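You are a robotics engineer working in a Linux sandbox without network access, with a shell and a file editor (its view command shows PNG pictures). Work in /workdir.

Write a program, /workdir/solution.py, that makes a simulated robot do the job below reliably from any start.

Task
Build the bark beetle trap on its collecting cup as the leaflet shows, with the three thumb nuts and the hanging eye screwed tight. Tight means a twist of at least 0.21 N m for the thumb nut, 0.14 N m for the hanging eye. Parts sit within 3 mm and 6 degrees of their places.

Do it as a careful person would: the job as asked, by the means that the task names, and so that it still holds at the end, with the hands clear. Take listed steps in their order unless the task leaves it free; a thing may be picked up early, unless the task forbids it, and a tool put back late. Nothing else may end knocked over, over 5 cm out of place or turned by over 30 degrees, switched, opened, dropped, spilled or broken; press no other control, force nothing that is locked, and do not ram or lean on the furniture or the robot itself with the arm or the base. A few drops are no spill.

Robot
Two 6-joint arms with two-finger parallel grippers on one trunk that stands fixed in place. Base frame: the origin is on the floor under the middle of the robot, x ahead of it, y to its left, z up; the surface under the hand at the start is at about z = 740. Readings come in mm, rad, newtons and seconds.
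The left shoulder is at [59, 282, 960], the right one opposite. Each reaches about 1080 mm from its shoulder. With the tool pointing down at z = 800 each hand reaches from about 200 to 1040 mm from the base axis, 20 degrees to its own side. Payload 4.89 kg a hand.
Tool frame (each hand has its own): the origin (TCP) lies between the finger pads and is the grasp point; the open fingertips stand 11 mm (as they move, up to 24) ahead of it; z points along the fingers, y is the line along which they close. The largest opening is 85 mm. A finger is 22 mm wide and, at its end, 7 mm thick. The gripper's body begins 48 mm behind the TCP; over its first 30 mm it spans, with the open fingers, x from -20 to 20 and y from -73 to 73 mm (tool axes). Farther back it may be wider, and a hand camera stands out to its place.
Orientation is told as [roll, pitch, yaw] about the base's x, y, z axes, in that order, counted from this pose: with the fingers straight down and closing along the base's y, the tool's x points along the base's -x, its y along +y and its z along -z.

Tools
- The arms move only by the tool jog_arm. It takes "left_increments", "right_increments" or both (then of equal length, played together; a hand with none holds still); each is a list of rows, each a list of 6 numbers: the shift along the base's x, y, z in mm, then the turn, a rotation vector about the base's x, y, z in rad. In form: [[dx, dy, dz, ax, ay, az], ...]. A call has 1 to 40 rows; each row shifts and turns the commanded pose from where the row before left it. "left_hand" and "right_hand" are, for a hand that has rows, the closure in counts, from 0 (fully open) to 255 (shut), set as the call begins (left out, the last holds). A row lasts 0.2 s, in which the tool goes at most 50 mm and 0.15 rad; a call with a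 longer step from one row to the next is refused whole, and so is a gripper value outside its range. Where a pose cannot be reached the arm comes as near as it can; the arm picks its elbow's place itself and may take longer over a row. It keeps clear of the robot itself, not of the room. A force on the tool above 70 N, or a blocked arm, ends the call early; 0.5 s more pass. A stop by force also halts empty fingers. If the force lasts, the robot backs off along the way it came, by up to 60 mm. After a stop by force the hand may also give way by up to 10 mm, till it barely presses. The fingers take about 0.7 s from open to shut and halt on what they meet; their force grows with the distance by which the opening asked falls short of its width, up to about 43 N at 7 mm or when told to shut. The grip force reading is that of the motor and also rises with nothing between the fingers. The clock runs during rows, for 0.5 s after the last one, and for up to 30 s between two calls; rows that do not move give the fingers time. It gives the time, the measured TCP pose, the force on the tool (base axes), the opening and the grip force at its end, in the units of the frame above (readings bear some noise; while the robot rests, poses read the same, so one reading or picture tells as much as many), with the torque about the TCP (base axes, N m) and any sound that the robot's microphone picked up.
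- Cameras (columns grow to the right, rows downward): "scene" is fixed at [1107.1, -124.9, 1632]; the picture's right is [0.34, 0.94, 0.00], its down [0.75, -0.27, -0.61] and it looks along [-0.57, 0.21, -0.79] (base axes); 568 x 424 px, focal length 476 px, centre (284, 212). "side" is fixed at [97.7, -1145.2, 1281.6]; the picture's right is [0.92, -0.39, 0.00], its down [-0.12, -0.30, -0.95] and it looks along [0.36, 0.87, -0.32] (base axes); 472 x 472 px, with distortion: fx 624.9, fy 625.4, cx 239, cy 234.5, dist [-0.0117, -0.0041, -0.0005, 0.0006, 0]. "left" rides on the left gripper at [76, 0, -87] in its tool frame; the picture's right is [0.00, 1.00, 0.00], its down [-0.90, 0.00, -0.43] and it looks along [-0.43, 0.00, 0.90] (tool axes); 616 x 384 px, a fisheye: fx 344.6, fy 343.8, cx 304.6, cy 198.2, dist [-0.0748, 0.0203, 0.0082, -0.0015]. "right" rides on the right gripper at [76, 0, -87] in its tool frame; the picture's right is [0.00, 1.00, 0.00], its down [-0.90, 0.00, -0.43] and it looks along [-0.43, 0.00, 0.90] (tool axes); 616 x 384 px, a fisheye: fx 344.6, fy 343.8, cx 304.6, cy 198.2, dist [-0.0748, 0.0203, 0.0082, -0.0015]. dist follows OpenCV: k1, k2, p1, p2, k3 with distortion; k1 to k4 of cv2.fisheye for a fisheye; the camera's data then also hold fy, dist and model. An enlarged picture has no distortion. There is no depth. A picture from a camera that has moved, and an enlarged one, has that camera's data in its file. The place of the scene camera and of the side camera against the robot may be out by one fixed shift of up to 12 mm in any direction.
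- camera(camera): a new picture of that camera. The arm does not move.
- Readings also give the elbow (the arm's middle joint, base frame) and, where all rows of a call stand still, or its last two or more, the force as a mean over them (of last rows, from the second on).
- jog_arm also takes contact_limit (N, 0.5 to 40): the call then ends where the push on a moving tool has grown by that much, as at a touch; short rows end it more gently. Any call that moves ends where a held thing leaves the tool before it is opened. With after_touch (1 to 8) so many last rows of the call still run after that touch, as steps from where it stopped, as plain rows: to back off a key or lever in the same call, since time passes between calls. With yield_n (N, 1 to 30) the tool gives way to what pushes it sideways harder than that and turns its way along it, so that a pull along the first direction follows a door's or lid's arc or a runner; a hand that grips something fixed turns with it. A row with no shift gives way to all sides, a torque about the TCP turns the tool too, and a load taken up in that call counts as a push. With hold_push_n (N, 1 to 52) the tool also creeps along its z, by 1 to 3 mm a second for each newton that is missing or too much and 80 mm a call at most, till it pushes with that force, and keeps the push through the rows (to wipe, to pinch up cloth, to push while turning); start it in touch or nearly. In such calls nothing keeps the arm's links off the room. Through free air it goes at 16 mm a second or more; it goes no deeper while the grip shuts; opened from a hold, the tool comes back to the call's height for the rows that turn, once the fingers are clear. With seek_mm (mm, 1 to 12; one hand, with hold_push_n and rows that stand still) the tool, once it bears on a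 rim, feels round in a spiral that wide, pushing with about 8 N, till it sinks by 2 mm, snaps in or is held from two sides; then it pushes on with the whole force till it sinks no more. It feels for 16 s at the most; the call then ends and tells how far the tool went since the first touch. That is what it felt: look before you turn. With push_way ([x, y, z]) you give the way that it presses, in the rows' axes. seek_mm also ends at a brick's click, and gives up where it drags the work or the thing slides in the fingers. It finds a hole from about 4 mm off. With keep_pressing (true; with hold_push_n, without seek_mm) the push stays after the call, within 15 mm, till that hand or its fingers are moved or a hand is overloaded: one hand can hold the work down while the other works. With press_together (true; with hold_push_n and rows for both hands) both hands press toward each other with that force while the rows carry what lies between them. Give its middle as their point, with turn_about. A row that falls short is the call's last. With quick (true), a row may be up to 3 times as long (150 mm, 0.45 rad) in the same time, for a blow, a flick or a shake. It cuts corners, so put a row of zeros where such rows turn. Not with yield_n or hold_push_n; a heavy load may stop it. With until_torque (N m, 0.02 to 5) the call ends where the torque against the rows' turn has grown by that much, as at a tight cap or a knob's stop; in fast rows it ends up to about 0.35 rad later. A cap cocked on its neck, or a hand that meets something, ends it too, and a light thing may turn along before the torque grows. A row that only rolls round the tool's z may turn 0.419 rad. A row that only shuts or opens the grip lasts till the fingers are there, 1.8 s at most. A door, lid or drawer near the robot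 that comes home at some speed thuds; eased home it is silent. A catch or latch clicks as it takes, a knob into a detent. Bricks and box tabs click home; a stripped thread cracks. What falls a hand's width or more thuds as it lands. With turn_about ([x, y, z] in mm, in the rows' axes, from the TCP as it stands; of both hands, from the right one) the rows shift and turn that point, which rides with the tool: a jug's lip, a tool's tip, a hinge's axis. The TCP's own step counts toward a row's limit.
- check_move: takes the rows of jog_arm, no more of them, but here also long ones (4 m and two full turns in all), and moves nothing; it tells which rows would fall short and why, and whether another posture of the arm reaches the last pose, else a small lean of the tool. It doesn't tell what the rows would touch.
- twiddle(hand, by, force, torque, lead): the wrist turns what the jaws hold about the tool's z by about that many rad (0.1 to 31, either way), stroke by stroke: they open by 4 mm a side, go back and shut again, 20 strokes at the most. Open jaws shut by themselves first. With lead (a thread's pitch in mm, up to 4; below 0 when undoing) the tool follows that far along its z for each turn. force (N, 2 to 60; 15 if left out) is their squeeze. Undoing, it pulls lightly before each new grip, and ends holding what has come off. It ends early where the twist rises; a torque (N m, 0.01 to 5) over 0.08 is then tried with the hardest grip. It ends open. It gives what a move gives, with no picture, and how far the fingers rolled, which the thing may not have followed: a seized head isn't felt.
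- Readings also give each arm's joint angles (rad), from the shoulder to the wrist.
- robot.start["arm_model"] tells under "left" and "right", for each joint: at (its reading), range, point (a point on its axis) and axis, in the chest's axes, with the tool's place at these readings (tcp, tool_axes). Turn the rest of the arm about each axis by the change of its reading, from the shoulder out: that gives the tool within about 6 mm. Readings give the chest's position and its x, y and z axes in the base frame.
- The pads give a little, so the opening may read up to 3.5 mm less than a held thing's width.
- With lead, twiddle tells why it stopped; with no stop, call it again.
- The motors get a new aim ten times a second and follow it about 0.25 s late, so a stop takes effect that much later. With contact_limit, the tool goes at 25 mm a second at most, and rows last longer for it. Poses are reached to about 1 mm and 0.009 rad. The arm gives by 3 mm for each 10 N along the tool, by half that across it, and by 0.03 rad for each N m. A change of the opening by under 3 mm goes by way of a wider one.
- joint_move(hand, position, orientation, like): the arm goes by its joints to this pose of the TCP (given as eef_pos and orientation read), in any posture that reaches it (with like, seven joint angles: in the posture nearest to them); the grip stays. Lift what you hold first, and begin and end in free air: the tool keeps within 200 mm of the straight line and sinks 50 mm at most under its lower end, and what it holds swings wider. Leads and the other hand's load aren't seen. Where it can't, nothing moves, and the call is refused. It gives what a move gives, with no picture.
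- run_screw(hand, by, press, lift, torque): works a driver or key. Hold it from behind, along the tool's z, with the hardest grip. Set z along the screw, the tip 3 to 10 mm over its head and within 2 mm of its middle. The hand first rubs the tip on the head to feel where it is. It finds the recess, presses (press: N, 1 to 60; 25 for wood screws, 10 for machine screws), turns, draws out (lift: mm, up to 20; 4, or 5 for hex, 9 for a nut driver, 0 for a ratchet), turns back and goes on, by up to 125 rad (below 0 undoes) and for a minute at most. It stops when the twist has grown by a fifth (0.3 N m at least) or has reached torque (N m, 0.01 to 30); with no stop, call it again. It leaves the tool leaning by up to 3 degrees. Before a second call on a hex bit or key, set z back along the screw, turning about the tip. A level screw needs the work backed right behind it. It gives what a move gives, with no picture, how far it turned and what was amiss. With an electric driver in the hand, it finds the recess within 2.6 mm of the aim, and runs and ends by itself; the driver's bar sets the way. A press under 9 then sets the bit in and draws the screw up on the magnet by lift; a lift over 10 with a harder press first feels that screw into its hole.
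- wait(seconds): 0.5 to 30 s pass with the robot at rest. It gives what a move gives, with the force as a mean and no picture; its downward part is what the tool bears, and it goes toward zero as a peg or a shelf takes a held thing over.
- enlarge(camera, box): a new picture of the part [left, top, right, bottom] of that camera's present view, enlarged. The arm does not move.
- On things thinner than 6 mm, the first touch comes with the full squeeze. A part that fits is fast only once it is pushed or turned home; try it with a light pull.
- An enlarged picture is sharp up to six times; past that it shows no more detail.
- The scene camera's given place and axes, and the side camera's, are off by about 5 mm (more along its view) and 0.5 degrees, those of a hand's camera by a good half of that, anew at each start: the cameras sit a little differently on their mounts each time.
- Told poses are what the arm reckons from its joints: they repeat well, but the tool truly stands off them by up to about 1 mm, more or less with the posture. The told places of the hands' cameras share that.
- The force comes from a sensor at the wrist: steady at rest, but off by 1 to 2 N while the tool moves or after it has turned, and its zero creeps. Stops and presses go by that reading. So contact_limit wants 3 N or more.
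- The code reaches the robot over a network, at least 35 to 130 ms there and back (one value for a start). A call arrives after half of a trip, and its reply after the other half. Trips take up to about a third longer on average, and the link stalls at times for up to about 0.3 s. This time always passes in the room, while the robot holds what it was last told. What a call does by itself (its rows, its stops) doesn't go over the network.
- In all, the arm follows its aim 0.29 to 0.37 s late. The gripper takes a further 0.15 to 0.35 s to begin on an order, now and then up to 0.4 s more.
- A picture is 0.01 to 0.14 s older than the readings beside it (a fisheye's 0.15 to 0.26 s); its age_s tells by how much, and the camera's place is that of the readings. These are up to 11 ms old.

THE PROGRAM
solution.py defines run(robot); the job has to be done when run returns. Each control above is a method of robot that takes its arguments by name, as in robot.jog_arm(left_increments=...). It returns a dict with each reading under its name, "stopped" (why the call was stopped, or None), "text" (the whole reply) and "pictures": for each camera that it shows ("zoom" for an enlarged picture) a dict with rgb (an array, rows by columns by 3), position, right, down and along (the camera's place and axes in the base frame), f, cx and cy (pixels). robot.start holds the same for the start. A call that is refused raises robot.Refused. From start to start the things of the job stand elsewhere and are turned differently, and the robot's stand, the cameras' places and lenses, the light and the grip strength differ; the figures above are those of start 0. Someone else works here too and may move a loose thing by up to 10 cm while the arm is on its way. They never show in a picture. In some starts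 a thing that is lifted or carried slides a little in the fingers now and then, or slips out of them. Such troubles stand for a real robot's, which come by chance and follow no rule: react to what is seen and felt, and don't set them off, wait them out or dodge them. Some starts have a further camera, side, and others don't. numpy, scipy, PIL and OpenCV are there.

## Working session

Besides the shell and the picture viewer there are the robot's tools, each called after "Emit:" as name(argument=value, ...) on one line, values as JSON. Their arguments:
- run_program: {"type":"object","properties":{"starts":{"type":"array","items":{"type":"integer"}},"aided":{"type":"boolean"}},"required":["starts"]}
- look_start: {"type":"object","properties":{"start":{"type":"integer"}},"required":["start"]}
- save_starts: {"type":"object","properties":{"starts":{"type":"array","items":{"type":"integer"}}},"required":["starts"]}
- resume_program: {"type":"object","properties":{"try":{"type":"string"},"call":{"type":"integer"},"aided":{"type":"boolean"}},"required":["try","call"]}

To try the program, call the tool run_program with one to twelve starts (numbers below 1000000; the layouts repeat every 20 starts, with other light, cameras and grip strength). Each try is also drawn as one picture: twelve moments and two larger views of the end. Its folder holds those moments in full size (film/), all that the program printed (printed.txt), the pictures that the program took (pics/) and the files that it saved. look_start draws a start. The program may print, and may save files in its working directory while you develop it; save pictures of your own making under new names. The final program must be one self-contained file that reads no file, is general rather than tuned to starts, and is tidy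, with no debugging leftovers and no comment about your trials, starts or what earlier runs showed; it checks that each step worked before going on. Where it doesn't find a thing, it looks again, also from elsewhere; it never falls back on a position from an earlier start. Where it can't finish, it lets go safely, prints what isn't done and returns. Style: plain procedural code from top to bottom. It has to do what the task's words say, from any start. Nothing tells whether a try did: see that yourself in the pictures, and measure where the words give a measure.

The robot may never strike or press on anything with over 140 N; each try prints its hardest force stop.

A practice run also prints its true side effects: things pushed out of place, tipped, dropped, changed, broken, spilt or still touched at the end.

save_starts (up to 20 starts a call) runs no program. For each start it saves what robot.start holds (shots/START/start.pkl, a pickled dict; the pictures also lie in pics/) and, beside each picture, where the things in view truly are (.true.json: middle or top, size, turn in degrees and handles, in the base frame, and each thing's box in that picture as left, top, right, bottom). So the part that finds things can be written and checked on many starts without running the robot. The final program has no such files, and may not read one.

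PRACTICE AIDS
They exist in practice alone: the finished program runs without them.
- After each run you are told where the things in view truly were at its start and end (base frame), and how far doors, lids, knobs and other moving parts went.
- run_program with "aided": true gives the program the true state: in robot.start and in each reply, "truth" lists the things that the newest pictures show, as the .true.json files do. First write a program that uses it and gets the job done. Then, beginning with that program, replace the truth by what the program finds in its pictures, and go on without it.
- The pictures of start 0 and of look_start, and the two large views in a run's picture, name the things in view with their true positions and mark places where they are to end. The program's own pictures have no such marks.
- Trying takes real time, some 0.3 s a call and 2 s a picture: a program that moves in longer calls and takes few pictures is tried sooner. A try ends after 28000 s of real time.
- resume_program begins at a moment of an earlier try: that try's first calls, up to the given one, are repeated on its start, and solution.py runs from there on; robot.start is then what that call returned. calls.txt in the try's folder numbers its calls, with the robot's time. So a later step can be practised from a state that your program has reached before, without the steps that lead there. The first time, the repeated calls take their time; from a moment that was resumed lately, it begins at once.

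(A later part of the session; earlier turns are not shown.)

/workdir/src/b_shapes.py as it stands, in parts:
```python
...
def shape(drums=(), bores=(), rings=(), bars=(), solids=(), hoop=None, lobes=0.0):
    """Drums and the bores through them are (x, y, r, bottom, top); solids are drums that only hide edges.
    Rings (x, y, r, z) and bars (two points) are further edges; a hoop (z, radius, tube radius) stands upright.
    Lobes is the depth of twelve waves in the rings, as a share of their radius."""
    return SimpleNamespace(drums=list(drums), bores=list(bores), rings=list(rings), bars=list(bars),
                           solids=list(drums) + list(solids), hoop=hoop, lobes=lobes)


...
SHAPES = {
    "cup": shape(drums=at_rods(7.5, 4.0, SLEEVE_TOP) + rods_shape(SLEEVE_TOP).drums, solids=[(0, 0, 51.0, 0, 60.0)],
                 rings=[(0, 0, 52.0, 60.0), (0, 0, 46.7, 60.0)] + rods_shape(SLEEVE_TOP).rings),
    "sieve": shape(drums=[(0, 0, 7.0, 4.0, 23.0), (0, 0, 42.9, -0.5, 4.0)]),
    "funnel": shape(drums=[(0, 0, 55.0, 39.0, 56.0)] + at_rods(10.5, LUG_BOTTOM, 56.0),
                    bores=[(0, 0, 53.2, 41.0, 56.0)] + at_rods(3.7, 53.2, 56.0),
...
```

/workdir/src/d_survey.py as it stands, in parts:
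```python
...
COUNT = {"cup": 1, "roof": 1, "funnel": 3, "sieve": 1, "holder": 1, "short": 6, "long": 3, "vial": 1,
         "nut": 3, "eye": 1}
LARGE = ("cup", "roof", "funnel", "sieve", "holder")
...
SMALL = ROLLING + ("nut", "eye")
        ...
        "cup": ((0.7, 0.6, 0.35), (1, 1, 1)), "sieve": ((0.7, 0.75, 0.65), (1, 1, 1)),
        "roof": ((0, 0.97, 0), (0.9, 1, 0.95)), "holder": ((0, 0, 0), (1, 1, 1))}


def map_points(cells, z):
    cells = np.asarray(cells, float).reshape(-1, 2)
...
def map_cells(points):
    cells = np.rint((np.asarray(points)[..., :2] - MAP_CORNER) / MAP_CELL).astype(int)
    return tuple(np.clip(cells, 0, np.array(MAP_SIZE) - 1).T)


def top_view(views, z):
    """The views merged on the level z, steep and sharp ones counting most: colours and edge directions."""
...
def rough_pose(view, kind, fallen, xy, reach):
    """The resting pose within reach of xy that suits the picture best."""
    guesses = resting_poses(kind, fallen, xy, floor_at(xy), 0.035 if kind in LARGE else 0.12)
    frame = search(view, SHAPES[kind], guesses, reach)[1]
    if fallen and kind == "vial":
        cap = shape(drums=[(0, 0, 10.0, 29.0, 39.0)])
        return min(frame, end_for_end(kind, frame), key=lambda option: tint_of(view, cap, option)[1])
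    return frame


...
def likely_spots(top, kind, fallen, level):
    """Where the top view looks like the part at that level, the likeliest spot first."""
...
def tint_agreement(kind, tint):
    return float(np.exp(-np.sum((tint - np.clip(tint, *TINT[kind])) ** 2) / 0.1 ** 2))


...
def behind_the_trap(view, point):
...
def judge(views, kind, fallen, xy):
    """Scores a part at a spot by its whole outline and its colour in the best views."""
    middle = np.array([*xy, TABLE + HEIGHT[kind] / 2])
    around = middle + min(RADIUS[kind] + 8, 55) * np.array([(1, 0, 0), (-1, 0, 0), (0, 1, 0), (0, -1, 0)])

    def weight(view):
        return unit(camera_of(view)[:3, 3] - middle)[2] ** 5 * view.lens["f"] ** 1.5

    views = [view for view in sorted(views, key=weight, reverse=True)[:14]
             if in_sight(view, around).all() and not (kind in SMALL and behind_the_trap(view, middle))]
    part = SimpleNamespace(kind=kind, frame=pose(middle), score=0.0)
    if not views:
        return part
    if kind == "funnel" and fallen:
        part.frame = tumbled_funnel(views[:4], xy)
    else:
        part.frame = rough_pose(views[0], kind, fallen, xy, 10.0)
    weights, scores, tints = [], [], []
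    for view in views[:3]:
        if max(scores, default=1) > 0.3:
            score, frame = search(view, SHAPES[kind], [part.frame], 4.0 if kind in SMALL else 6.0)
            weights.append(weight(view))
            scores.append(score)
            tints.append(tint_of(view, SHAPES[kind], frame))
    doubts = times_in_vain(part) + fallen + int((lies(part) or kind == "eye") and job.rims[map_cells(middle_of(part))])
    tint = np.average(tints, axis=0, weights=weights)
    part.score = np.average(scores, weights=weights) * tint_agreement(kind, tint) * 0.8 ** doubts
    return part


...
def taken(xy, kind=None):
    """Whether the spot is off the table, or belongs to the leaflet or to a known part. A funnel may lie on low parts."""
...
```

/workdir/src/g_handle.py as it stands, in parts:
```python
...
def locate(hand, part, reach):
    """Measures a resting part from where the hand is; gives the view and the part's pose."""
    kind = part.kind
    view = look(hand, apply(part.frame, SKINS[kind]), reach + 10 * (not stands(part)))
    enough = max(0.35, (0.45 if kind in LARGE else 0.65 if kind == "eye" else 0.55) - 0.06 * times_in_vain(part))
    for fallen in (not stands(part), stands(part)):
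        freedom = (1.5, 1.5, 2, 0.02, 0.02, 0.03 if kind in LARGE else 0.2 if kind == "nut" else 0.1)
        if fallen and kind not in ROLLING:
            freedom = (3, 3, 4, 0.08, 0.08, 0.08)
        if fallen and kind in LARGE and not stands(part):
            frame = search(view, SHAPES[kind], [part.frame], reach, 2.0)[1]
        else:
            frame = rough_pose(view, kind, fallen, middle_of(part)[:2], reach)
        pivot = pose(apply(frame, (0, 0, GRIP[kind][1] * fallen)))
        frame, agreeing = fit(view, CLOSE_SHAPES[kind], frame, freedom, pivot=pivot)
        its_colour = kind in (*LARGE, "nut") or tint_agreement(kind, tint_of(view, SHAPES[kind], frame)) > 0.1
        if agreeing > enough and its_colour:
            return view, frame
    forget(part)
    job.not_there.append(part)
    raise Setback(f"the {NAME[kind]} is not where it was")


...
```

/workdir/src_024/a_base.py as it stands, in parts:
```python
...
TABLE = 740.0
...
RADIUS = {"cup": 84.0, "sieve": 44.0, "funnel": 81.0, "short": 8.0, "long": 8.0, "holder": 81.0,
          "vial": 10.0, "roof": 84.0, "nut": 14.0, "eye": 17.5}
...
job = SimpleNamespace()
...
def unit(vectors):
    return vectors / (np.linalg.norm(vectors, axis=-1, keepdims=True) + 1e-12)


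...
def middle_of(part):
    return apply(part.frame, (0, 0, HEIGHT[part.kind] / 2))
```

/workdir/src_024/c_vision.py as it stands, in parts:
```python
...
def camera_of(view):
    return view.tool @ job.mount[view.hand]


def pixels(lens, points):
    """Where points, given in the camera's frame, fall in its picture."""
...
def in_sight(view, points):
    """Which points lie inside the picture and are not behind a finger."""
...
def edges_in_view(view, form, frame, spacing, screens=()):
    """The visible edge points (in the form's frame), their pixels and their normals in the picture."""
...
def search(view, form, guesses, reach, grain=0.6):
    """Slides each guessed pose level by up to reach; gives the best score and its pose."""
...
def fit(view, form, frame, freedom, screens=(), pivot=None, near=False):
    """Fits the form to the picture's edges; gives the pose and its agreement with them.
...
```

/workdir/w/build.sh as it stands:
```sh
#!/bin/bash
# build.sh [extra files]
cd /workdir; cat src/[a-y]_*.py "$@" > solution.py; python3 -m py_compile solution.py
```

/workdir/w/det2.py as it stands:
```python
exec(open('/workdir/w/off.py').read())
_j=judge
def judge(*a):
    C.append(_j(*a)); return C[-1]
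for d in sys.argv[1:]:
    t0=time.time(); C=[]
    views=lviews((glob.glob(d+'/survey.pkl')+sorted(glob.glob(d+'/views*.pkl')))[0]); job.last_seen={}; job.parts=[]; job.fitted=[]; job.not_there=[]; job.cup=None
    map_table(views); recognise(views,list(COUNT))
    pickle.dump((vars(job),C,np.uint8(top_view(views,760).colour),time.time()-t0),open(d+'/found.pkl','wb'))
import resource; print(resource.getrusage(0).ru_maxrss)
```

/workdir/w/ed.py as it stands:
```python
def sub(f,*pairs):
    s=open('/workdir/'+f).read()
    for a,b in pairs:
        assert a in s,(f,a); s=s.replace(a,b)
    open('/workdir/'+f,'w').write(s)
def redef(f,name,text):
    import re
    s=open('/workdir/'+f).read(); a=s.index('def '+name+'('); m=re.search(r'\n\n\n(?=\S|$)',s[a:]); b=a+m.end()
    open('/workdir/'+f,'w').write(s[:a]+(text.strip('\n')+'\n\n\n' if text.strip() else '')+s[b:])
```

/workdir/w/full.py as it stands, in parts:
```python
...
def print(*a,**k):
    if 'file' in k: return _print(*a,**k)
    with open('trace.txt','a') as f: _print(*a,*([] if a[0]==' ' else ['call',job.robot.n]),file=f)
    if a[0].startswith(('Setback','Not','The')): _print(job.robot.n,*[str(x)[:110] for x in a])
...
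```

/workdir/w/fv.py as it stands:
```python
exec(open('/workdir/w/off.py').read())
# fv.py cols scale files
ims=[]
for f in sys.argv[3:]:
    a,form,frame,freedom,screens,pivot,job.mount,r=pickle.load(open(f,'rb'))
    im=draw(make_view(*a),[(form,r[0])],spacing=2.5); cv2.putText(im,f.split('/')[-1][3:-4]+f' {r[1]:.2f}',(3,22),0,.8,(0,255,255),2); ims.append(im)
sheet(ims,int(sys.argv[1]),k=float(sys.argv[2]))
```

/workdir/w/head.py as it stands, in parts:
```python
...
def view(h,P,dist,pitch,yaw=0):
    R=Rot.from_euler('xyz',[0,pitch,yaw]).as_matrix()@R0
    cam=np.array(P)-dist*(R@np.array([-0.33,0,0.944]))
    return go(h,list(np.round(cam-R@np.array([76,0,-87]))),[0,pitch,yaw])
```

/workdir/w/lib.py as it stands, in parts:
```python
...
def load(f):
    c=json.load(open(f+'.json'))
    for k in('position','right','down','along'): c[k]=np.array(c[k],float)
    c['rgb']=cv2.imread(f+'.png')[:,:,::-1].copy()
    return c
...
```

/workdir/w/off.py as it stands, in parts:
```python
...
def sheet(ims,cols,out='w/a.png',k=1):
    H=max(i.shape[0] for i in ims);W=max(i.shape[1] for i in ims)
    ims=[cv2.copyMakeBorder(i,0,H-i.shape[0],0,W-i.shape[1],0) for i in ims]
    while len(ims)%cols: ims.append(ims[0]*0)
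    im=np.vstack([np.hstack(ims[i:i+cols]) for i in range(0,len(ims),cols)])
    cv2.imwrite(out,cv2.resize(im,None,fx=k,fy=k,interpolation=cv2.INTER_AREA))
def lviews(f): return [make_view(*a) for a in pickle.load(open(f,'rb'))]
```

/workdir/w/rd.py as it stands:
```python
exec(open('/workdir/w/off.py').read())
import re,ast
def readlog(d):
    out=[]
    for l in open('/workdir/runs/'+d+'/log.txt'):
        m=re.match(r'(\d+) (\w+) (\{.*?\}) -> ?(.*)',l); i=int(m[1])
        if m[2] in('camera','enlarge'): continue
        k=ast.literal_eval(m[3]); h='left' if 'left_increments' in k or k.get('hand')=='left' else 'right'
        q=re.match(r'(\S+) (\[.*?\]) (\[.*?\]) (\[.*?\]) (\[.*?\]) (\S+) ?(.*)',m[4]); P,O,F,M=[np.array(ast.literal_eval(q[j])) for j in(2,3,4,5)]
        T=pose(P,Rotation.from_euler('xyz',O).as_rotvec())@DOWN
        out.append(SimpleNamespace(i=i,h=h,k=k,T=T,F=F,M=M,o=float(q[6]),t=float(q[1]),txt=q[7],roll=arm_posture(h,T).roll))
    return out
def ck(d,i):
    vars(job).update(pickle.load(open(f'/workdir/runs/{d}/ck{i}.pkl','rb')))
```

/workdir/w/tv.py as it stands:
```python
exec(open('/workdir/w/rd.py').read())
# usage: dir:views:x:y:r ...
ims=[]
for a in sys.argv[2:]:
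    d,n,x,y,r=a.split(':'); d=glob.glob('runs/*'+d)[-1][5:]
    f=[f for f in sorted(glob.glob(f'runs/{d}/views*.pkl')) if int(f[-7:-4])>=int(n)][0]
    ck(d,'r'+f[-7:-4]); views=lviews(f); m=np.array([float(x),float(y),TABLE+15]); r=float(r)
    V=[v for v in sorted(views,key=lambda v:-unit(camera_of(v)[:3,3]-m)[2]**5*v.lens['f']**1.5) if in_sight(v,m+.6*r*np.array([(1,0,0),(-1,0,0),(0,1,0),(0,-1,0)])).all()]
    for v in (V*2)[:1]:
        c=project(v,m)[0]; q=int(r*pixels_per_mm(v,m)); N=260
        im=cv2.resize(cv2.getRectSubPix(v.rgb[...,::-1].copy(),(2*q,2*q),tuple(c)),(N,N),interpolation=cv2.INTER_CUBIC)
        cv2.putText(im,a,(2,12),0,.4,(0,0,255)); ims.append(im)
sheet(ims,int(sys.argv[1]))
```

View /workdir/w/a.png

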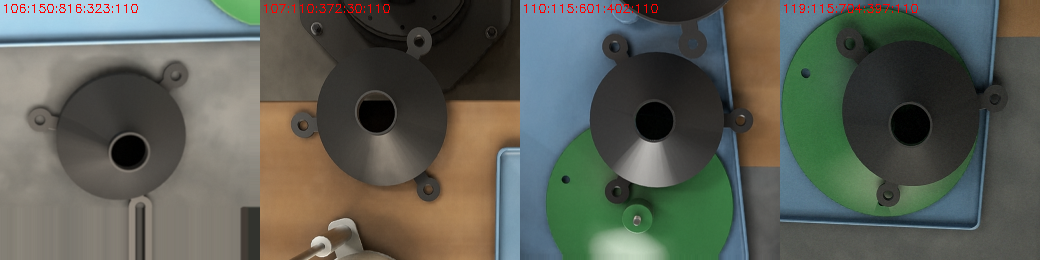

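```bash
cd /workdir && for a in 106:352:407 111:337:440 107:337:440 110:339:410 115:268:370 119:342:420 103:373:464 112:467:562 115:540:590 106:500:570; do IFS=: read s f t <<<$a; echo "== $a"; python3 - <<E
import re
for l in open('/workdir/runs/025_start$s/trace.txt'):
    m=re.search(r'call (\d+)|fit(\d+)',l)
    if m and $f<=int(m[1] or m[2])<=$t:
        k='nut' if '$a'.startswith('112') else 'short' if '$a'.startswith('115:540') else 'vial' if '$a'.startswith('106:500') else 'eye'
        if l.startswith('found'): print('F'+m[1],*re.findall(k+r'\S+',l)[-2:],end='; ')
        elif 'locate' in l: print(l.split()[0][3:6],l.split()[1],end='; ')
        elif 'Setb' in l: print(l[14:40],end='; ')
print()
E
done
```

```text
== 106:352:407
ll 354
; F365 eye~1.78(735,-107)0.54; 368 0.58; 368 0.50; hanging eye is not where i; F380 eye(706,-88)0.43; 383 0.40; 383 0.21; hanging eye is not where i; F395 eye~1.78(734,-108)0.42; 398 0.76; hand met something beside ; 406 0.56; 406 0.38; hanging eye is not where i; 
== 111:337:440
ll 339
; F348; F384 eye(674,642)0.42; F384; 387 0.58; 387 0.38; hanging eye is not where i; F397; F433; F433 eye(773,-290)0.38; 436 0.56; 436 0.17; hanging eye is not where i; 
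== 107:337:440
ll 338
; F349; F385; F385 eye(621,623)0.35; 388 0.32; 388 0.22; hanging eye is not where i; F399; F435; F435 eye(622,695)0.39; 438 0.32; 438 0.22; hanging eye is not where i; 
== 110:339:410
ll 341
; F352; F388; F388 eye(675,599)0.37; 391 0.35; 391 0.32; hanging eye is not where i; F402 eye(673,640)0.46; 405 0.34; 405 0.30; hanging eye is not where i; 
== 115:268:370
ll 270
; F280; F316 eye(630,596)0.41; F316; 319 0.56; 319 0.35; hanging eye is not where i; F330; F366; F366 eye(622,644)0.39; 369 0.40; 369 0.22; hanging eye is not where i; 
== 119:342:420
ll 344
; F355 eye~1.57(674,-121)0.45; 358 0.53; 358 0.31; hanging eye is not where i; F370; F406; F406 eye(672,602)0.39; 409 0.41; 409 0.21; hanging eye is not where i; 418 0.98; 
== 103:373:464
ll 374
; F383; F419 eye~1.78(444,46)0.54; F419; 423 0.64; 423 0.38; hanging eye is not where i; F433 eye~1.78(445,46)0.42; 436 0.66; 451 0.65; hand met something beside ; 459 0.69; hand met something beside ; 
== 112:467:562
ll 469
; F478; F514 nut(599,-273)0.78 nut(648,-447)0.70; F514; her hand can take the thum; F525 nut(598,-274)0.66; F561 nut(648,-447)0.72 nut(598,-274)0.65; F561; her hand can take the thum; 
== 115:540:590
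F549 short(708,-194)0.75 short(708,-105)0.51; F549; 553 0.92; 553 0.43; short spacer is not where ; F564 short(709,8)0.72; 568 0.92; 568 0.41; short spacer is not where ; F580 short(709,8)0.57; 584 0.93; 584 0.46; short spacer is not where ; 
== 106:500:570
ll 502
; F511; F547; F547 vial(679,661)0.33; 550 0.31; 550 0.36; lure vial is not where it ; F561 vial(655,659)0.43; 564 0.28; 564 0.28; lure vial is not where it ; 
```

```bash
cd /workdir && cat > w/tt.py <<'E'
exec(open('/workdir/w/rd.py').read())
ims=[]
for a in sys.argv[3:]:
    d,n,kind=a.split(':'); d=glob.glob('runs/*'+d)[-1][5:]
    f=[f for f in sorted(glob.glob(f'runs/{d}/views*.pkl')) if int(f[-7:-4])>=int(n)][0]
    ck(d,'r'+f[-7:-4]); views=lviews(f)
    im=np.uint8(top_view(views,TABLE+10).colour)[...,::-1].copy()
    r,c=map_cells(job.last_seen[kind]); cv2.drawMarker(im,(int(c),int(r)),(0,0,255),0,10)
    x0=int(np.argwhere(job.table)[:,0].min()); x0=max(0,int(map_cells(job.cup.frame[:3,3])[0])-210)
    im=im[x0:x0+400,50:600][::-1,::-1].copy(); cv2.putText(im,a+f' x0={250+1.25*(x0+399):.0f} y0={-580+1.25*599:.0f}',(2,12),0,.5,(0,0,255)); ims.append(im)
sheet(ims,int(sys.argv[1]),k=float(sys.argv[2]))
E
python3 w/tt.py 3 .9 111:380:eye 107:380:eye 110:380:eye 115:310:eye 119:400:eye 112:510:nut; cp w/a.png w/b.png; python3 w/fv.py 4 .5 runs/025_start115/fit553*_locate.pkl runs/025_start106/fit368*_locate.pkl
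```

```text
(no output)
```

View /workdir/w/b.png

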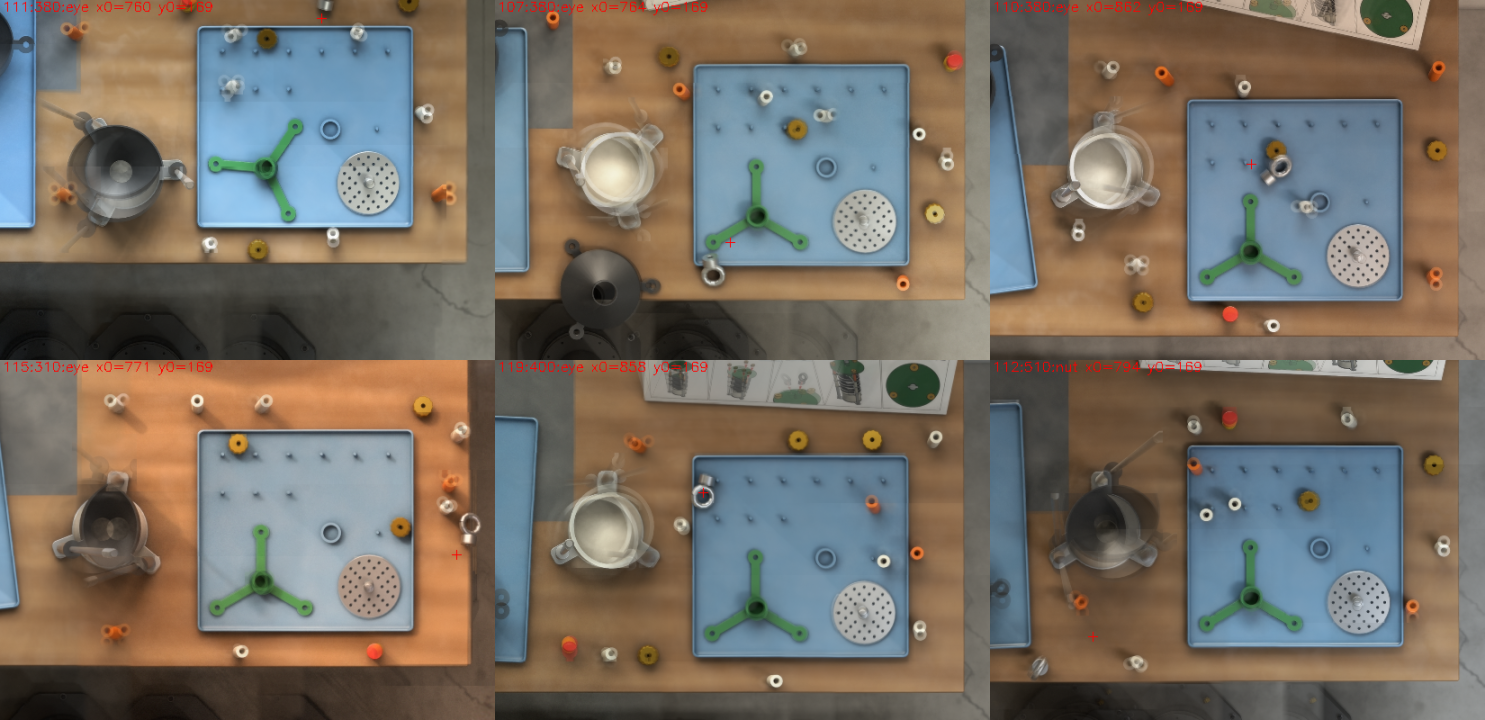

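View /workdir/w/a.png

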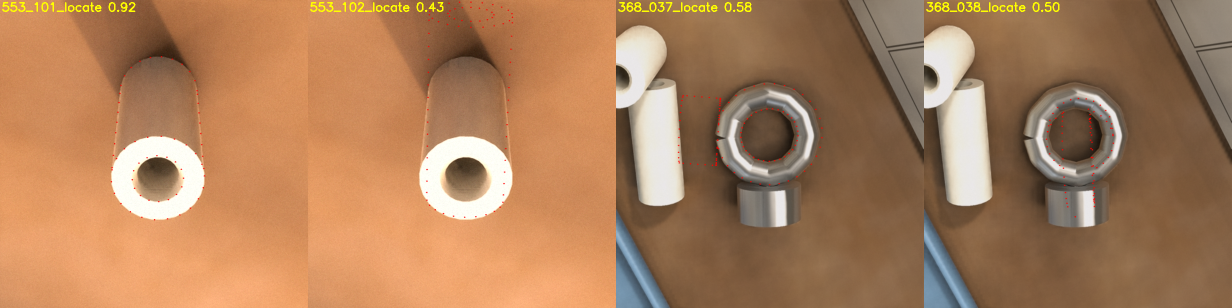

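```bash
cd /workdir && cat > w/t9.py <<'E'
exec(open('/workdir/w/rd.py').read())
out=[]
for d in sorted(glob.glob('runs/02[1345]*')):
    fs=sorted(glob.glob(d+'/views*.pkl')) or glob.glob(d+'/survey.pkl')
    c=[f for f in ('ck0.pkl','ckfunnel.pkl') if glob.glob(d+'/'+f)]
    if not fs or not c: continue
    vars(job).update(pickle.load(open(d+'/'+c[0],'rb'))); views=lviews(fs[0])
    for p in job.parts:
        kind=p.kind; middle=middle_of(p)
        around = middle + min(RADIUS[kind] + 8, 55) * np.array([(1, 0, 0), (-1, 0, 0), (0, 1, 0), (0, -1, 0)])
        def weight(view): return unit(camera_of(view)[:3, 3] - middle)[2] ** 5 * view.lens["f"] ** 1.5
        V = [view for view in sorted(views, key=weight, reverse=True)[:14] if in_sight(view, around).all() and not(kind in SMALL and behind_the_trap(view, middle))][:3]
        R=[]
        for v in V:
            s,fr=search(v,SHAPES[kind],[p.frame],4.)
            mask = np.zeros(v.rgb.shape[:2], np.uint8); spots = edges_in_view(v, SHAPES[kind], fr, 2.0)[1]
            cv2.fillConvexPoly(mask, cv2.convexHull(np.int32(np.rint(0.85 * spots + 0.15 * spots.mean(0)))), 1)
            c=v.rgb[mask>0]; R.append((weight(v),s,c[::len(c)//600+1]))
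        out.append((d[5:],kind,middle,R))
pickle.dump(out,open('/tmp/tints.pkl','wb'))
E
time python3 w/t9.py; cat > w/t10.py <<'E'
exec(open('/workdir/w/rd.py').read())
out=pickle.load(open('/tmp/tints.pkl','rb'))
def old(c):
    merit = np.where(c.max(1) < 248, c.max(1), -c.sum(1)); return np.median(c[merit >= np.median(merit)], axis=0)+1
def band(a,b):
    def f(c):
        c=c[np.argsort(c.sum(1))]; return np.median(c[int(a*len(c)):int(b*len(c))+1],axis=0)+1
    return f
for kind in COUNT:
    O=[o for o in out if o[1]==kind and o[3] and np.average([r[1] for r in o[3]],weights=[r[0] for r in o[3]])>.45]
    for name,f in (('old',old),('dark',band(.12,.25)),('mid',band(.4,.6)),('bright',band(.75,.95))):
        if kind in LARGE and name!='old': continue
        T=np.array([np.average([(lambda t:t/t.max())(f(r[2].astype(float))) for r in o[3]],axis=0,weights=[r[0] for r in o[3]]) for o in O])
        A=np.sort([tint_agreement(kind,t) for t in T])
        print(kind,name,len(O),T.min(0),np.median(T,0),T.max(0),A[:4])
E
python3 w/t10.py
```

```text
cup old 28 [0.92 0.86 0.7 ] [0.98 0.93 0.9 ] [1.   0.99 1.  ] [1. 1. 1. 1.]
roof old 33 [0.5  1.   0.54] [0.6  1.   0.64] [0.8  1.   0.79] [1. 1. 1. 1.]
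funnel old 99 [0.76 0.89 0.89] [0.98 0.98 0.99] [1. 1. 1.] [1. 1. 1. 1.]
sieve old 33 [0.88 0.87 0.78] [0.99 0.98 0.97] [1. 1. 1.] [1. 1. 1. 1.]
holder old 33 [0.58 0.8  0.73] [0.67 0.88 1.  ] [0.87 1.   1.  ] [1. 1. 1. 1.]
short old 195 [0.83 0.79 0.61] [1.   0.96 0.89] [1. 1. 1.] [0.63 0.89 0.93 0.97]
short dark 195 [0.82 0.77 0.58] [1.   0.93 0.8 ] [1. 1. 1.] [0.37 0.45 0.51 0.53]
short mid 195 [0.86 0.82 0.64] [1.   0.97 0.9 ] [1. 1. 1.] [0.95 0.98 0.98 1.  ]
short bright 195 [0.86 0.92 0.77] [1.   0.99 0.98] [1. 1. 1.] [1. 1. 1. 1.]
long old 99 [1.   0.43 0.12] [1.   0.53 0.28] [1.   0.83 0.63] [0.72 1.   1.   1.  ]
long dark 99 [1.   0.36 0.05] [1.   0.48 0.21] [1.   0.72 0.64] [0.66 0.7  1.   1.  ]
long mid 99 [1.   0.41 0.09] [1.   0.54 0.27] [1.   0.86 0.67] [0.38 0.44 0.93 0.98]
long bright 99 [1.   0.46 0.11] [1.   0.69 0.43] [1.   1.   0.91] [0. 0. 0. 0.]
vial old 33 [1.   0.23 0.17] [1.   0.38 0.29] [1.   0.54 0.45] [1. 1. 1. 1.]
vial dark 33 [1.   0.31 0.15] [1.   0.48 0.24] [1.   0.72 0.41] [1. 1. 1. 1.]
vial mid 33 [1.   0.23 0.16] [1.   0.36 0.31] [1.   0.59 0.54] [1. 1. 1. 1.]
vial bright 33 [1.   0.24 0.17] [1.   0.4  0.36] [1.   0.76 0.66] [0.7 1.  1.  1. ]
nut old 98 [1.   0.65 0.14] [1.   0.75 0.24] [1.   0.99 0.72] [1. 1. 1. 1.]
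nut dark 98 [1.   0.64 0.09] [1.   0.75 0.24] [1.   0.98 0.69] [1. 1. 1. 1.]
nut mid 98 [1.   0.65 0.12] [1.   0.75 0.24] [1.   1.   0.77] [0.96 1.   1.   1.  ]
nut bright 98 [1.   0.65 0.15] [1.   0.76 0.26] [1.   1.   0.83] [0.53 0.79 1.   1.  ]
eye old 33 [0.88 0.85 0.76] [1.   0.96 0.94] [1. 1. 1.] [1. 1. 1. 1.]
eye dark 33 [0.81 0.79 0.64] [1.   0.94 0.88] [1. 1. 1.] [0.23 0.61 0.62 0.66]
eye mid 33 [0.85 0.85 0.74] [1.   0.96 0.93] [1. 1. 1.] [0.96 0.99 1.   1.  ]
eye bright 33 [0.9  0.87 0.8 ] [1.   0.98 0.96] [1. 1. 1.] [1. 1. 1. 1.]
real	0m39.713s
user	0m38.272s
sys	0m1.129s
```

```bash
cd /workdir && ls runs/025_start112/film | tail -5; python3 - <<'E'
exec(open('/workdir/w/rd.py').read())
ck('025_start112','r514'); views=lviews('runs/025_start112/views514.pkl')
cv2.imwrite('w/a.png',np.uint8(top_view(views,TABLE+10).colour)[::-1,::-1,::-1])
E
```

```text
07_541s.png
08_796s.png
09_1008s.png
10_1400s.png
11_1543s.png
```

View /workdir/w/a.png

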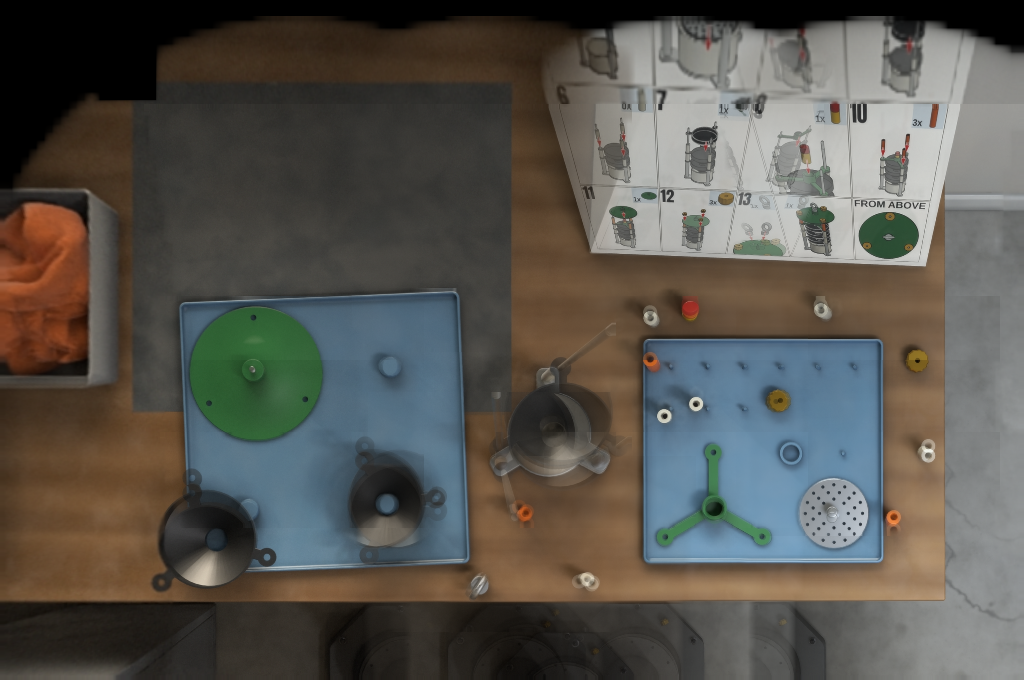

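```bash
cd /workdir && sed -i "s/for name,f in (.*/for name,f in (('.25',band(.15,.35)),('.5',band(.4,.6)),('.7',band(.6,.8))):/; /if kind in LARGE and name/d" w/t10.py && python3 w/t10.py | grep -vE '^(funnel|holder|short)'
```

```text
cup .25 28 [0.98 0.76 0.52] [1.   0.9  0.74] [1.   0.99 0.97] [1. 1. 1. 1.]
cup .5 28 [0.75 0.81 0.63] [0.95 0.91 0.82] [1.   0.97 1.  ] [1. 1. 1. 1.]
cup .7 28 [0.72 0.86 0.75] [0.94 0.93 0.94] [1. 1. 1.] [1. 1. 1. 1.]
roof .25 33 [0.43 1.   0.52] [0.51 1.   0.57] [0.58 1.   0.64] [1. 1. 1. 1.]
roof .5 33 [0.44 1.   0.53] [0.52 1.   0.6 ] [0.66 1.   0.71] [1. 1. 1. 1.]
roof .7 33 [0.49 1.   0.54] [0.61 1.   0.65] [0.76 1.   0.77] [1. 1. 1. 1.]
sieve .25 33 [0.88 0.87 0.79] [1.   0.98 0.96] [1. 1. 1.] [1. 1. 1. 1.]
sieve .5 33 [0.88 0.87 0.79] [1.   0.98 0.96] [1. 1. 1.] [1. 1. 1. 1.]
sieve .7 33 [0.88 0.87 0.79] [0.99 0.98 0.97] [1. 1. 1.] [1. 1. 1. 1.]
long .25 99 [1.   0.42 0.11] [1.   0.51 0.23] [1.   0.74 0.57] [1. 1. 1. 1.]
long .5 99 [1.   0.41 0.09] [1.   0.54 0.27] [1.   0.86 0.67] [0.38 0.44 0.93 0.98]
long .7 99 [1.   0.43 0.11] [1.   0.62 0.34] [1.   0.98 0.84] [0.   0.   0.   0.22]
vial .25 33 [1.   0.31 0.15] [1.   0.47 0.25] [1.   0.72 0.42] [1. 1. 1. 1.]
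vial .5 33 [1.   0.23 0.16] [1.   0.36 0.31] [1.   0.59 0.54] [1. 1. 1. 1.]
vial .7 33 [1.   0.23 0.16] [1.   0.38 0.34] [1.   0.64 0.59] [1. 1. 1. 1.]
nut .25 98 [1.   0.65 0.12] [1.   0.75 0.24] [1.   0.99 0.72] [1. 1. 1. 1.]
nut .5 98 [1.   0.65 0.12] [1.   0.75 0.24] [1.   1.   0.77] [0.96 1.   1.   1.  ]
nut .7 98 [1.   0.65 0.14] [1.   0.75 0.25] [1.   1.   0.81] [0.74 0.96 1.   1.  ]
eye .25 33 [0.8  0.78 0.63] [1.   0.94 0.89] [1. 1. 1.] [0.18 0.42 0.96 1.  ]
eye .5 33 [0.85 0.85 0.74] [1.   0.96 0.93] [1. 1. 1.] [0.96 0.99 1.   1.  ]
eye .7 33 [0.88 0.85 0.77] [1.   0.96 0.95] [1. 1. 1.] [1. 1. 1. 1.]
```

```bash
cd /workdir && cat > /tmp/e.py <<'E'
exec(open('/workdir/w/ed.py').read())
redef('src/d_survey.py','tint_of','''
def tint_of(view, form, frame, rank):
    """The colour inside the form's outline at this rank of brightness, as shares of its strongest channel."""
    mask = np.zeros(view.rgb.shape[:2], np.uint8)
    spots = edges_in_view(view, form, frame, 2.0)[1]
    if len(spots) < 3:
        return np.ones(3)
    cv2.fillConvexPoly(mask, cv2.convexHull(np.int32(np.rint(0.85 * spots + 0.15 * spots.mean(0)))), 1)
    colours = view.rgb[mask > 0].astype(float)
    band = np.argsort(colours.sum(1))[int((rank - 0.1) * len(colours)):int((rank + 0.1) * len(colours)) + 1]
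    colour = np.median(colours[band], axis=0) + 1.0
    return colour / colour.max()
''')
sub('src/d_survey.py',("tint_of(view, cap, option)","tint_of(view, cap, option, 0.5)"),
("tint_of(view, SHAPES[kind], frame))","tint_of(view, SHAPES[kind], frame, TINT_RANK.get(kind, 0.5)))"),
('''"holder": ((0, 0, 0), (1, 1, 1))}
''','''"holder": ((0, 0, 0), (1, 1, 1))}
# Glare bleaches coloured parts and shade tints pale ones, so their colour is taken from dark or from bright pixels.
TINT_RANK = {"long": 0.25, "nut": 0.2, "eye": 0.7, "short": 0.85}
'''))
sub('src/g_handle.py',('''        its_colour = kind in (*LARGE, "nut") or tint_agreement(kind, tint_of(view, SHAPES[kind], frame)) > 0.1
        if agreeing > enough and its_colour:''','''        if agreeing > enough:'''))
E
python3 /tmp/e.py; cat w/t2.py | head -50; grep -h "funnel.*dropped\|fingers as it was\|did not get" runs/02[0-4]*/printed.txt | head; grep -l "left the\|leaves the\|slipped" runs/*/log.txt; grep -h -o "stopped.*" runs/025_start107/trace.txt | head -3
```

```text
exec(open('/workdir/w/dv.py').read().split("if __name__")[0])
ims=[]; _j=judge; K=sys.argv[1]
def judge(v,k,f,xy):
    p=_j(v,k,f,xy); C.append((p,f,xy)); return p
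for d,n,k,t in drops(K):
    ck(d,f'r{n:03d}'); V=lviews(f'/workdir/runs/{d}/views{n:03d}.pkl'); t0=time.time(); old=list(job.parts); C=[]
    recognise(V,[k]); new=[p for p in job.parts if not any(p is o for o in old)]
    print(d[9:],n,[f'{"F"*f}{p.score:.2f}' for p,f,_ in sorted(C,key=lambda c:-c[0].score)[:5]],[(round(lean_of(p.frame),2),middle_of(p),tint_of(V[0],SHAPES[k],p.frame)) for p in new],round(time.time()-t0))
    v=V[k!='funnel']; im=draw(v,[(SHAPES[k],p.frame) for p in new],spacing=5)
    for i,xy in enumerate([c[2] for c in C if c[1]]): cv2.putText(im,str(i),tuple(project(v,[(*xy,TABLE+10)])[0].astype(int).tolist()),0,.5,(0,255,0),1)
    cv2.putText(im,f'{d[9:]}:{n}',(62,14),0,.6,(0,255,255),1); ims.append(im[:,60:560])
sheet(ims,4,k=.8)
188 Setback: the right arm did not get where it was sent (stopped in row 11 (right hand): the force on the tool passed its limit at 94 N (the readings are from after the stop); the commanded pose is now the measured one).
445 Setback: the right arm did not get where it was sent (stopped in row 11 (right hand): the held thing left the tool; the commanded pose is now the measured one).
61 Setback: the left arm did not get where it was sent (stopped in row 12 (left hand): the held thing left the tool; the commanded pose is now the measured one).
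321 Setback: the left arm did not get where it was sent (stopped in row 8 (left hand): the held thing left the tool; the commanded pose is now the measured one).
486 Setback: the right arm did not get where it was sent (stopped in row 5 (right hand): the held thing left the tool; the commanded pose is now the measured one).
491 Setback: the right arm did not get where it was sent (None).
497 Setback: the right arm did not get where it was sent (None).
503 Setback: the right arm did not get where it was sent (None).
509 Setback: the right arm did not get where it was sent (None).
615 Setback: the right arm did not get where it was sent (stopped in row 5 (right hand): the arm was blocked (forearm on something outside); the commanded pose is now the measured one).
runs/020_start0/log.txt
runs/022_start42/log.txt
runs/022_start44/log.txt
runs/022_start45/log.txt
runs/023_start72/log.txt
runs/023_start75/log.txt
runs/024_start81/log.txt
runs/024_start84/log.txt
runs/025_start106/log.txt
runs/025_start107/log.txt
stopped in row 9 (left hand): the held thing left the tool; the commanded pose is now the measured one) call 613
```

```bash
cd /workdir && for d in 020_start0 022_start42 022_start44 022_start45 023_start72 023_start75 024_start81 024_start84 025_start106 025_start107; do for n in $(grep "left the tool" runs/$d/log.txt | cut -d' ' -f1); do echo "== $d t=$(grep "^$n " runs/$d/log.txt | grep -oP '(?<=-> )\S+')"; python3 w/l.py $d $((n-1)) $n 2>/dev/null | cut -c1-120; done; done
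```

```text
== 020_start0 t=855.0
== 022_start42 t=884.6
444 R 9x[-0 0 -12|-0.00]  co4.0 > 644.7 51.6 839.6 | .01 -.01 .59 F -0 0 0 M .03 -.01 -.01 o 13.7 stops so far: 1, the h
445 R 18x[1 -1 211|-0.00]  > 645.2 50.1 946.0 | .01 -.01 .59 F 0 -1 0 M .08 .04 .01 o 0.0 stops so far: 1, the hardest a
== 022_start44 t=131.1
60 L 1x[0 0 0|0.00] o0 > 676.9 74.0 788.8 | -.00 .00 -.35 F -0 0 0 M .00 -.01 .00 o 14.8  
61 L 12x[0 0 296|0.00]  > 677.0 73.4 1084.2 | -.00 -.00 -.35 F -0 -0 -1 M .04 -.03 -.02 o 0.0 heard: thud  row 12 : the 
== 022_start44 t=632.3
320 R 18x[-372 -525 15|-0.38]  > 469.3 -497.7 1101.4 | -.01 .00 .01 F 0 1 0 M -.15 .03 .00 o 28.4  
321 L 11x[0 0 271|0.00]  > 660.0 515.2 980.0 | -.01 -.00 .29 F 1 1 -1 M -.09 .05 .00 o 0.0 row 8 : the held thing left t
== 022_start45 t=902.2
485 R 1x[0 0 0|-0.04]  > 679.1 36.5 1011.9 | .00 .00 3.00 F -0 -0 0 M .03 -.05 .03 o 27.6  
486 R 6x[0 0 73|0.00]  > 680.4 35.9 1057.9 | -.01 .01 3.00 F -0 -0 -0 M .05 -.06 .01 o 0.0 row 5 : the held thing left t
== 023_start72 t=157.0
72 L 1x[0 0 0|0.00] o0 > 744.7 124.1 808.2 | -.00 -.01 -.31 F -1 0 1 M -.04 -.08 -.01 o 5.2  
73 L 11x[0 0 277|0.00]  > 746.4 124.4 1003.9 | -.00 -.01 -.31 F 2 0 -1 M -.02 .15 .00 o 0.0 row 9 : the held thing left 
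== 023_start75 t=803.8
403 R 1x[0 0 0|0.00] o0 > 636.7 -159.1 776.1 | .00 .00 -.79 F 2 1 3 M .11 -.01 -.01 o 27.6  
404 R 12x[0 0 310|0.00]  > 637.4 -160.3 952.1 | .00 -.00 -.79 F -0 0 0 M -.06 -.06 .01 o 0.0 row 8 : the held thing left
== 024_start81 t=1132.0
558 R 1x[0 0 0|0.00] o0 > 531.2 -229.8 774.9 | .00 -.01 -.17 F -0 0 1 M .03 -.06 .00 o 28.1  
559 R 12x[0 0 310|0.00]  > 531.5 -230.0 1019.8 | .00 -.01 -.17 F 2 -1 -0 M .16 .15 .02 o 0.0 heard: thud  row 10 : the h
== 024_start84 t=1236.5
624 R 1x[0 0 0|0.00] o0 > 692.2 -394.9 771.2 | .00 -.01 -1.05 F -0 -0 0 M .00 -.03 .00 o 25.9  
625 R 12x[0 0 315|0.00]  > 692.4 -395.5 981.6 | .00 -.01 -1.05 F 0 0 -0 M -.04 .05 -.02 o 0.0 heard: thud, thud  row 9 :
== 025_start106 t=912.7
470 R 1x[0 0 0|0.00] o0 > 643.9 -206.7 777.1 | -.01 -.30 .72 F -3 1 8 M .09 -.01 .03 o 25.9  
471 R 12x[0 0 310|0.00]  > 645.7 -207.6 813.5 | -.01 -.29 .72 F 2 -1 -2 M .14 .06 .07 o 0.0 row 4 : the held thing left 
== 025_start107 t=1147.1
584 pic g .49 [ .01 .34 -2.39 -9.73 1.9 -.74] | g .49 [ -1.1 .1 -4.65 -11.27 99.77 .37]
585 R 15x[-0 -0 -56|-0.00]  co4.0 > 780.4 -241.7 847.4 | .01 .01 .18 F 0 -0 0 M .03 .00 .00 o 0.0 row 1 : the held thing
== 025_start107 t=1203.8
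612 L 1x[0 0 0|0.00] o0 > 604.1 385.7 784.7 | .00 .00 .36 F -0 -0 0 M -.01 -.15 -.04 o 25.2  
613 L 12x[0 0 300|0.00]  > 604.4 386.9 990.2 | .00 -.00 .36 F 1 1 -1 M -.06 .07 -.01 o 0.0 row 9 : the held thing left t
```

```bash
cd /workdir && echo runs/024_start{81,85,88,89,97} runs/025_* runs/021_start{29,31} runs/023_start69 runs/011_start4 > /tmp/dirs; (cat /tmp/dirs | xargs -n 10 -P 2 python3 w/det2.py) 2>&1 | tail -5; python3 w/det3.py .3 $(cat /tmp/dirs); bash w/build.sh w/spy.py w/full.py && python3 -c "import solution"
```

```text
287244
304900
1 28s cup .54 roo .73 fun .67 sie .72 hol .76 sho .78/.45 lon .79/.37 via .76/.49 nut .62/.36 eye .59/.41
5 24s cup .58 roo .64/.31 fun .68 sie .60 hol .74 sho .51L/.58 lon .65/.38 via .70/.39 nut .58/.49 eye .57/.36
8 30s cup .58 roo .72 fun .73 sie .79 hol .72 sho .80/.38 lon .81/.35 via .80/.42 nut .71/.35 eye .60/.41
9 30s cup .57 roo .71/.31 fun .72 sie .68 hol .75 sho .79/.81 lon .81/.37 via .79/.51 nut .64/.40 eye .52/.35
17 32s cup .63 roo .66 fun .66 sie .64 hol .62 sho .56L lon .55/.37 via .84/.58 nut .62/.34 eye .61/.41
0 29s cup .51 roo .66 fun .59 sie .78 hol .77 sho .84/.33 lon .86 via .90/.60 nut .68/.38 eye .53
3 26s cup .61 roo .61 fun .53 sie .78 hol .76 sho .82/.39 lon .72/.31 via .85/.55 nut .66/.32 eye .66/.41
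5 25s cup .59 roo .61 fun .61 sie .75 hol .70 sho .63L/.32 lon .83/.36 via .86/.38 nut .59/.34 eye .49
6 25s cup .56 roo .67 fun .66 sie .62 hol .76 sho .77/.86 lon .83/.31 via .66/.54 nut .68/.38 eye .63/.46
7 22s cup .58 roo .72 fun .58 sie .77 hol .73 sho .57 lon .87 via .81/.62 nut .67/.36 eye .70/.39
10 29s cup .52 roo .71 fun .59 sie .63 hol .65 sho .78/.34 lon .84 via .85/.47 nut .63/.30 eye .52/.39
11 27s cup .69 roo .70 fun .67 sie .80 hol .69 sho .88/.43 lon .82 via .85/.41 nut .69/.36 eye .52/.41
12 29s cup .57 roo .65 fun MISSING .64 sie .78 hol .74 sho .87 lon .83 via .82/.65 nut .64/.37 eye .62/.42
15 29s cup .58 roo .63 fun .62 sie .50 hol .63 sho .83/.48 lon .76/.78 via .81/.45 nut .67/.38 eye .57/.35
19 31s cup .62 roo .64 fun .61 sie .85 hol .72 sho .88/.32 lon .84/.42 via .81/.56 nut .67/.39 eye .56/.38
9 27s cup .58 roo .66 fun .70 sie .76 hol .75 sho .74/.76 lon .80/.65 via .68/.43 nut .68/.35 eye .47/.39
11 27s cup .69 roo .72 fun .67 sie .81 hol .72 sho .81/.74 lon .79/.39 via .78/.49 nut .67/.38 eye .49/.42
9 26s cup .59 roo .66 fun .67 sie .76 hol .75 sho .75/.78 lon .83/.56 via .75/.44 nut .70/.39 eye .50
4 27s cup .53 roo .65 fun .62 sie .74 hol .71 sho .55/.50 lon .59/.32 via .81/.48 nut .75/.33 eye .56/.37
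```

```bash
cd /workdir && cat > w/t11.py <<'E'
exec(open('/workdir/w/t10.py').read().split('for kind in COUNT')[0])
def hue(a,b):
    def f(c):
        c=c[np.argsort((c[:,1]+1)/(c[:,0]+1))]; return np.median(c[int(a*len(c)):int(b*len(c))+1],axis=0)+1
    return f
for name,f in (('old',old),('.15',band(.05,.25)),('.25',band(.15,.35)),('.35',band(.25,.45)),('.5',band(.4,.6)),('h.15',hue(.05,.25)),('h.3',hue(.2,.4)),('h.45',hue(.35,.55))):
    for kind in ('short','long'):
        O=[o for o in out if o[1]==kind and o[3] and np.average([r[1] for r in o[3]],weights=[r[0] for r in o[3]])>.45]
        T=np.array([np.average([(lambda t:t/t.max())(f(r[2].astype(float))) for r in o[3]],axis=0,weights=[r[0] for r in o[3]]) for o in O])
        i=np.argsort(T[:,1]*(1 if kind=='short' else -1))[:6]
        print(name,kind,*[f'{O[j][0][9:]}:{T[j,1]:.2f},{T[j,2]:.2f}'.replace('0.','.') for j in i])
E
python3 w/t11.py; grep found runs/025_start112/trace.txt | head -3 | cut -c1-150
```

```text
old short 115:.79,.61 115:.81,.64 115:.81,.64 115:.82,.66 115:.82,.65 74:.83,.67
old long 106:.83,.63 106:.79,.57 66:.77,.53 81:.76,.51 88:.75,.48 75:.75,.51
.15 short 115:.77,.58 115:.78,.59 115:.78,.58 115:.79,.61 74:.79,.59 75:.80,.59
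.15 long 115:.71,.51 98:.63,.40 98:.55,.22 100:.55,.26 63:.54,.29 85:.54,.26
.25 short 115:.78,.59 74:.79,.61 115:.79,.62 115:.80,.63 115:.80,.63 74:.81,.60
.25 long 115:.74,.55 106:.67,.45 100:.65,.57 100:.65,.53 66:.63,.37 98:.62,.56
.35 short 115:.79,.60 115:.80,.63 74:.81,.63 74:.81,.60 75:.83,.63 115:.83,.66
.35 long 115:.77,.59 106:.74,.52 106:.71,.49 75:.70,.45 100:.69,.60 66:.68,.45
.5 short 74:.82,.66 115:.82,.64 74:.83,.64 115:.86,.70 75:.86,.67 69:.87,.73
.5 long 89:.86,.65 115:.83,.67 106:.81,.59 106:.80,.61 75:.76,.52 66:.76,.52
h.15 short 115:.76,.58 115:.76,.58 115:.77,.58 115:.78,.57 74:.78,.59 74:.79,.59
h.15 long 115:.71,.51 70:.53,.26 88:.53,.21 63:.52,.22 85:.50,.23 85:.50,.25
h.3 short 115:.79,.61 115:.80,.63 74:.81,.63 74:.81,.60 115:.81,.64 75:.83,.64
h.3 long 115:.76,.57 106:.70,.47 66:.65,.41 75:.65,.38 106:.65,.42 100:.63,.51
h.45 short 115:.81,.63 74:.83,.67 74:.84,.64 115:.85,.70 75:.86,.66 69:.87,.72
h.45 long 115:.81,.65 89:.80,.57 106:.79,.57 106:.78,.59 97:.76,.51 75:.75,.50
found cup(556,14)0.56 call 36
found sieve(458,-343)0.81 holder(464,-193)0.76 funnel(469,215)0.73 roof(632,379)0.69 funnel(424,428)0.69 funnel(727,72)0.54 short(700,-117)0.95 short(
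found call 85
```

```bash
cd /workdir && cat > w/t7.py <<'E'
exec(open('/workdir/w/rd.py').read())
print([o[2] for o in pickle.load(open('/tmp/tints.pkl','rb')) if o[0].endswith('115') and o[1]=='long'])
J,C,im,dt=pickle.load(open('runs/025_start112/found.pkl','rb')); vars(job).update(J)
print([(middle_of(c)[:2].round(),round(c.score,2)) for c in C if c.kind=='funnel'], taken(np.array([727.,72]),'funnel'), job.leaflet)
views=lviews('runs/025_start112/views036.pkl')
top=top_view(views,TABLE+56)
print([(x.round().tolist(),taken(x,'funnel')) for x in likely_spots(top,'funnel',False,56)[:20]])
cv2.imwrite('w/a.png',np.uint8(top.colour)[500:100:-1,950:350:-1,::-1])
E
python3 w/t7.py; cp w/a.png w/b.png; python3 w/tv.py 3 115:30:392:10:50 115:30:597:-454:50 115:30:374:78:50
```

```text
[array([392.03,   8.95, 765.  ]), array([375.33,  78.29, 765.  ]), array([ 665.33, -463.93,  765.  ])]
[(array([471., 215.]), np.float64(0.69)), (array([426., 428.]), np.float64(0.64)), (array([448., 304.]), np.float64(0.18)), (array([527., 506.]), np.float64(0.18)), (array([ 453., -327.]), np.float64(0.23)), (array([412., 539.]), np.float64(0.18)), (array([337., 370.]), np.float64(0.18))] False [[   1.      0.05    0.    771.88]
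 [  -0.05    1.     -0.   -233.12]
 [  -0.      0.      1.    740.  ]
 [   0.      0.      0.      1.  ]]
[([471.0, 215.0], True), ([425.0, 429.0], True), ([554.0, 9.0], True), ([442.0, 300.0], False), ([529.0, 505.0], False), ([461.0, -324.0], False), ([412.0, 539.0], False), ([308.0, 479.0], True), ([338.0, 361.0], False), ([340.0, 248.0], False), ([779.0, 609.0], False), ([674.0, -56.0], False), ([445.0, -46.0], False), ([880.0, -330.0], True), ([305.0, -35.0], True), ([681.0, 611.0], False), ([570.0, -438.0], False), ([790.0, 634.0], False), ([412.0, 419.0], True), ([722.0, 68.0], False)]
```

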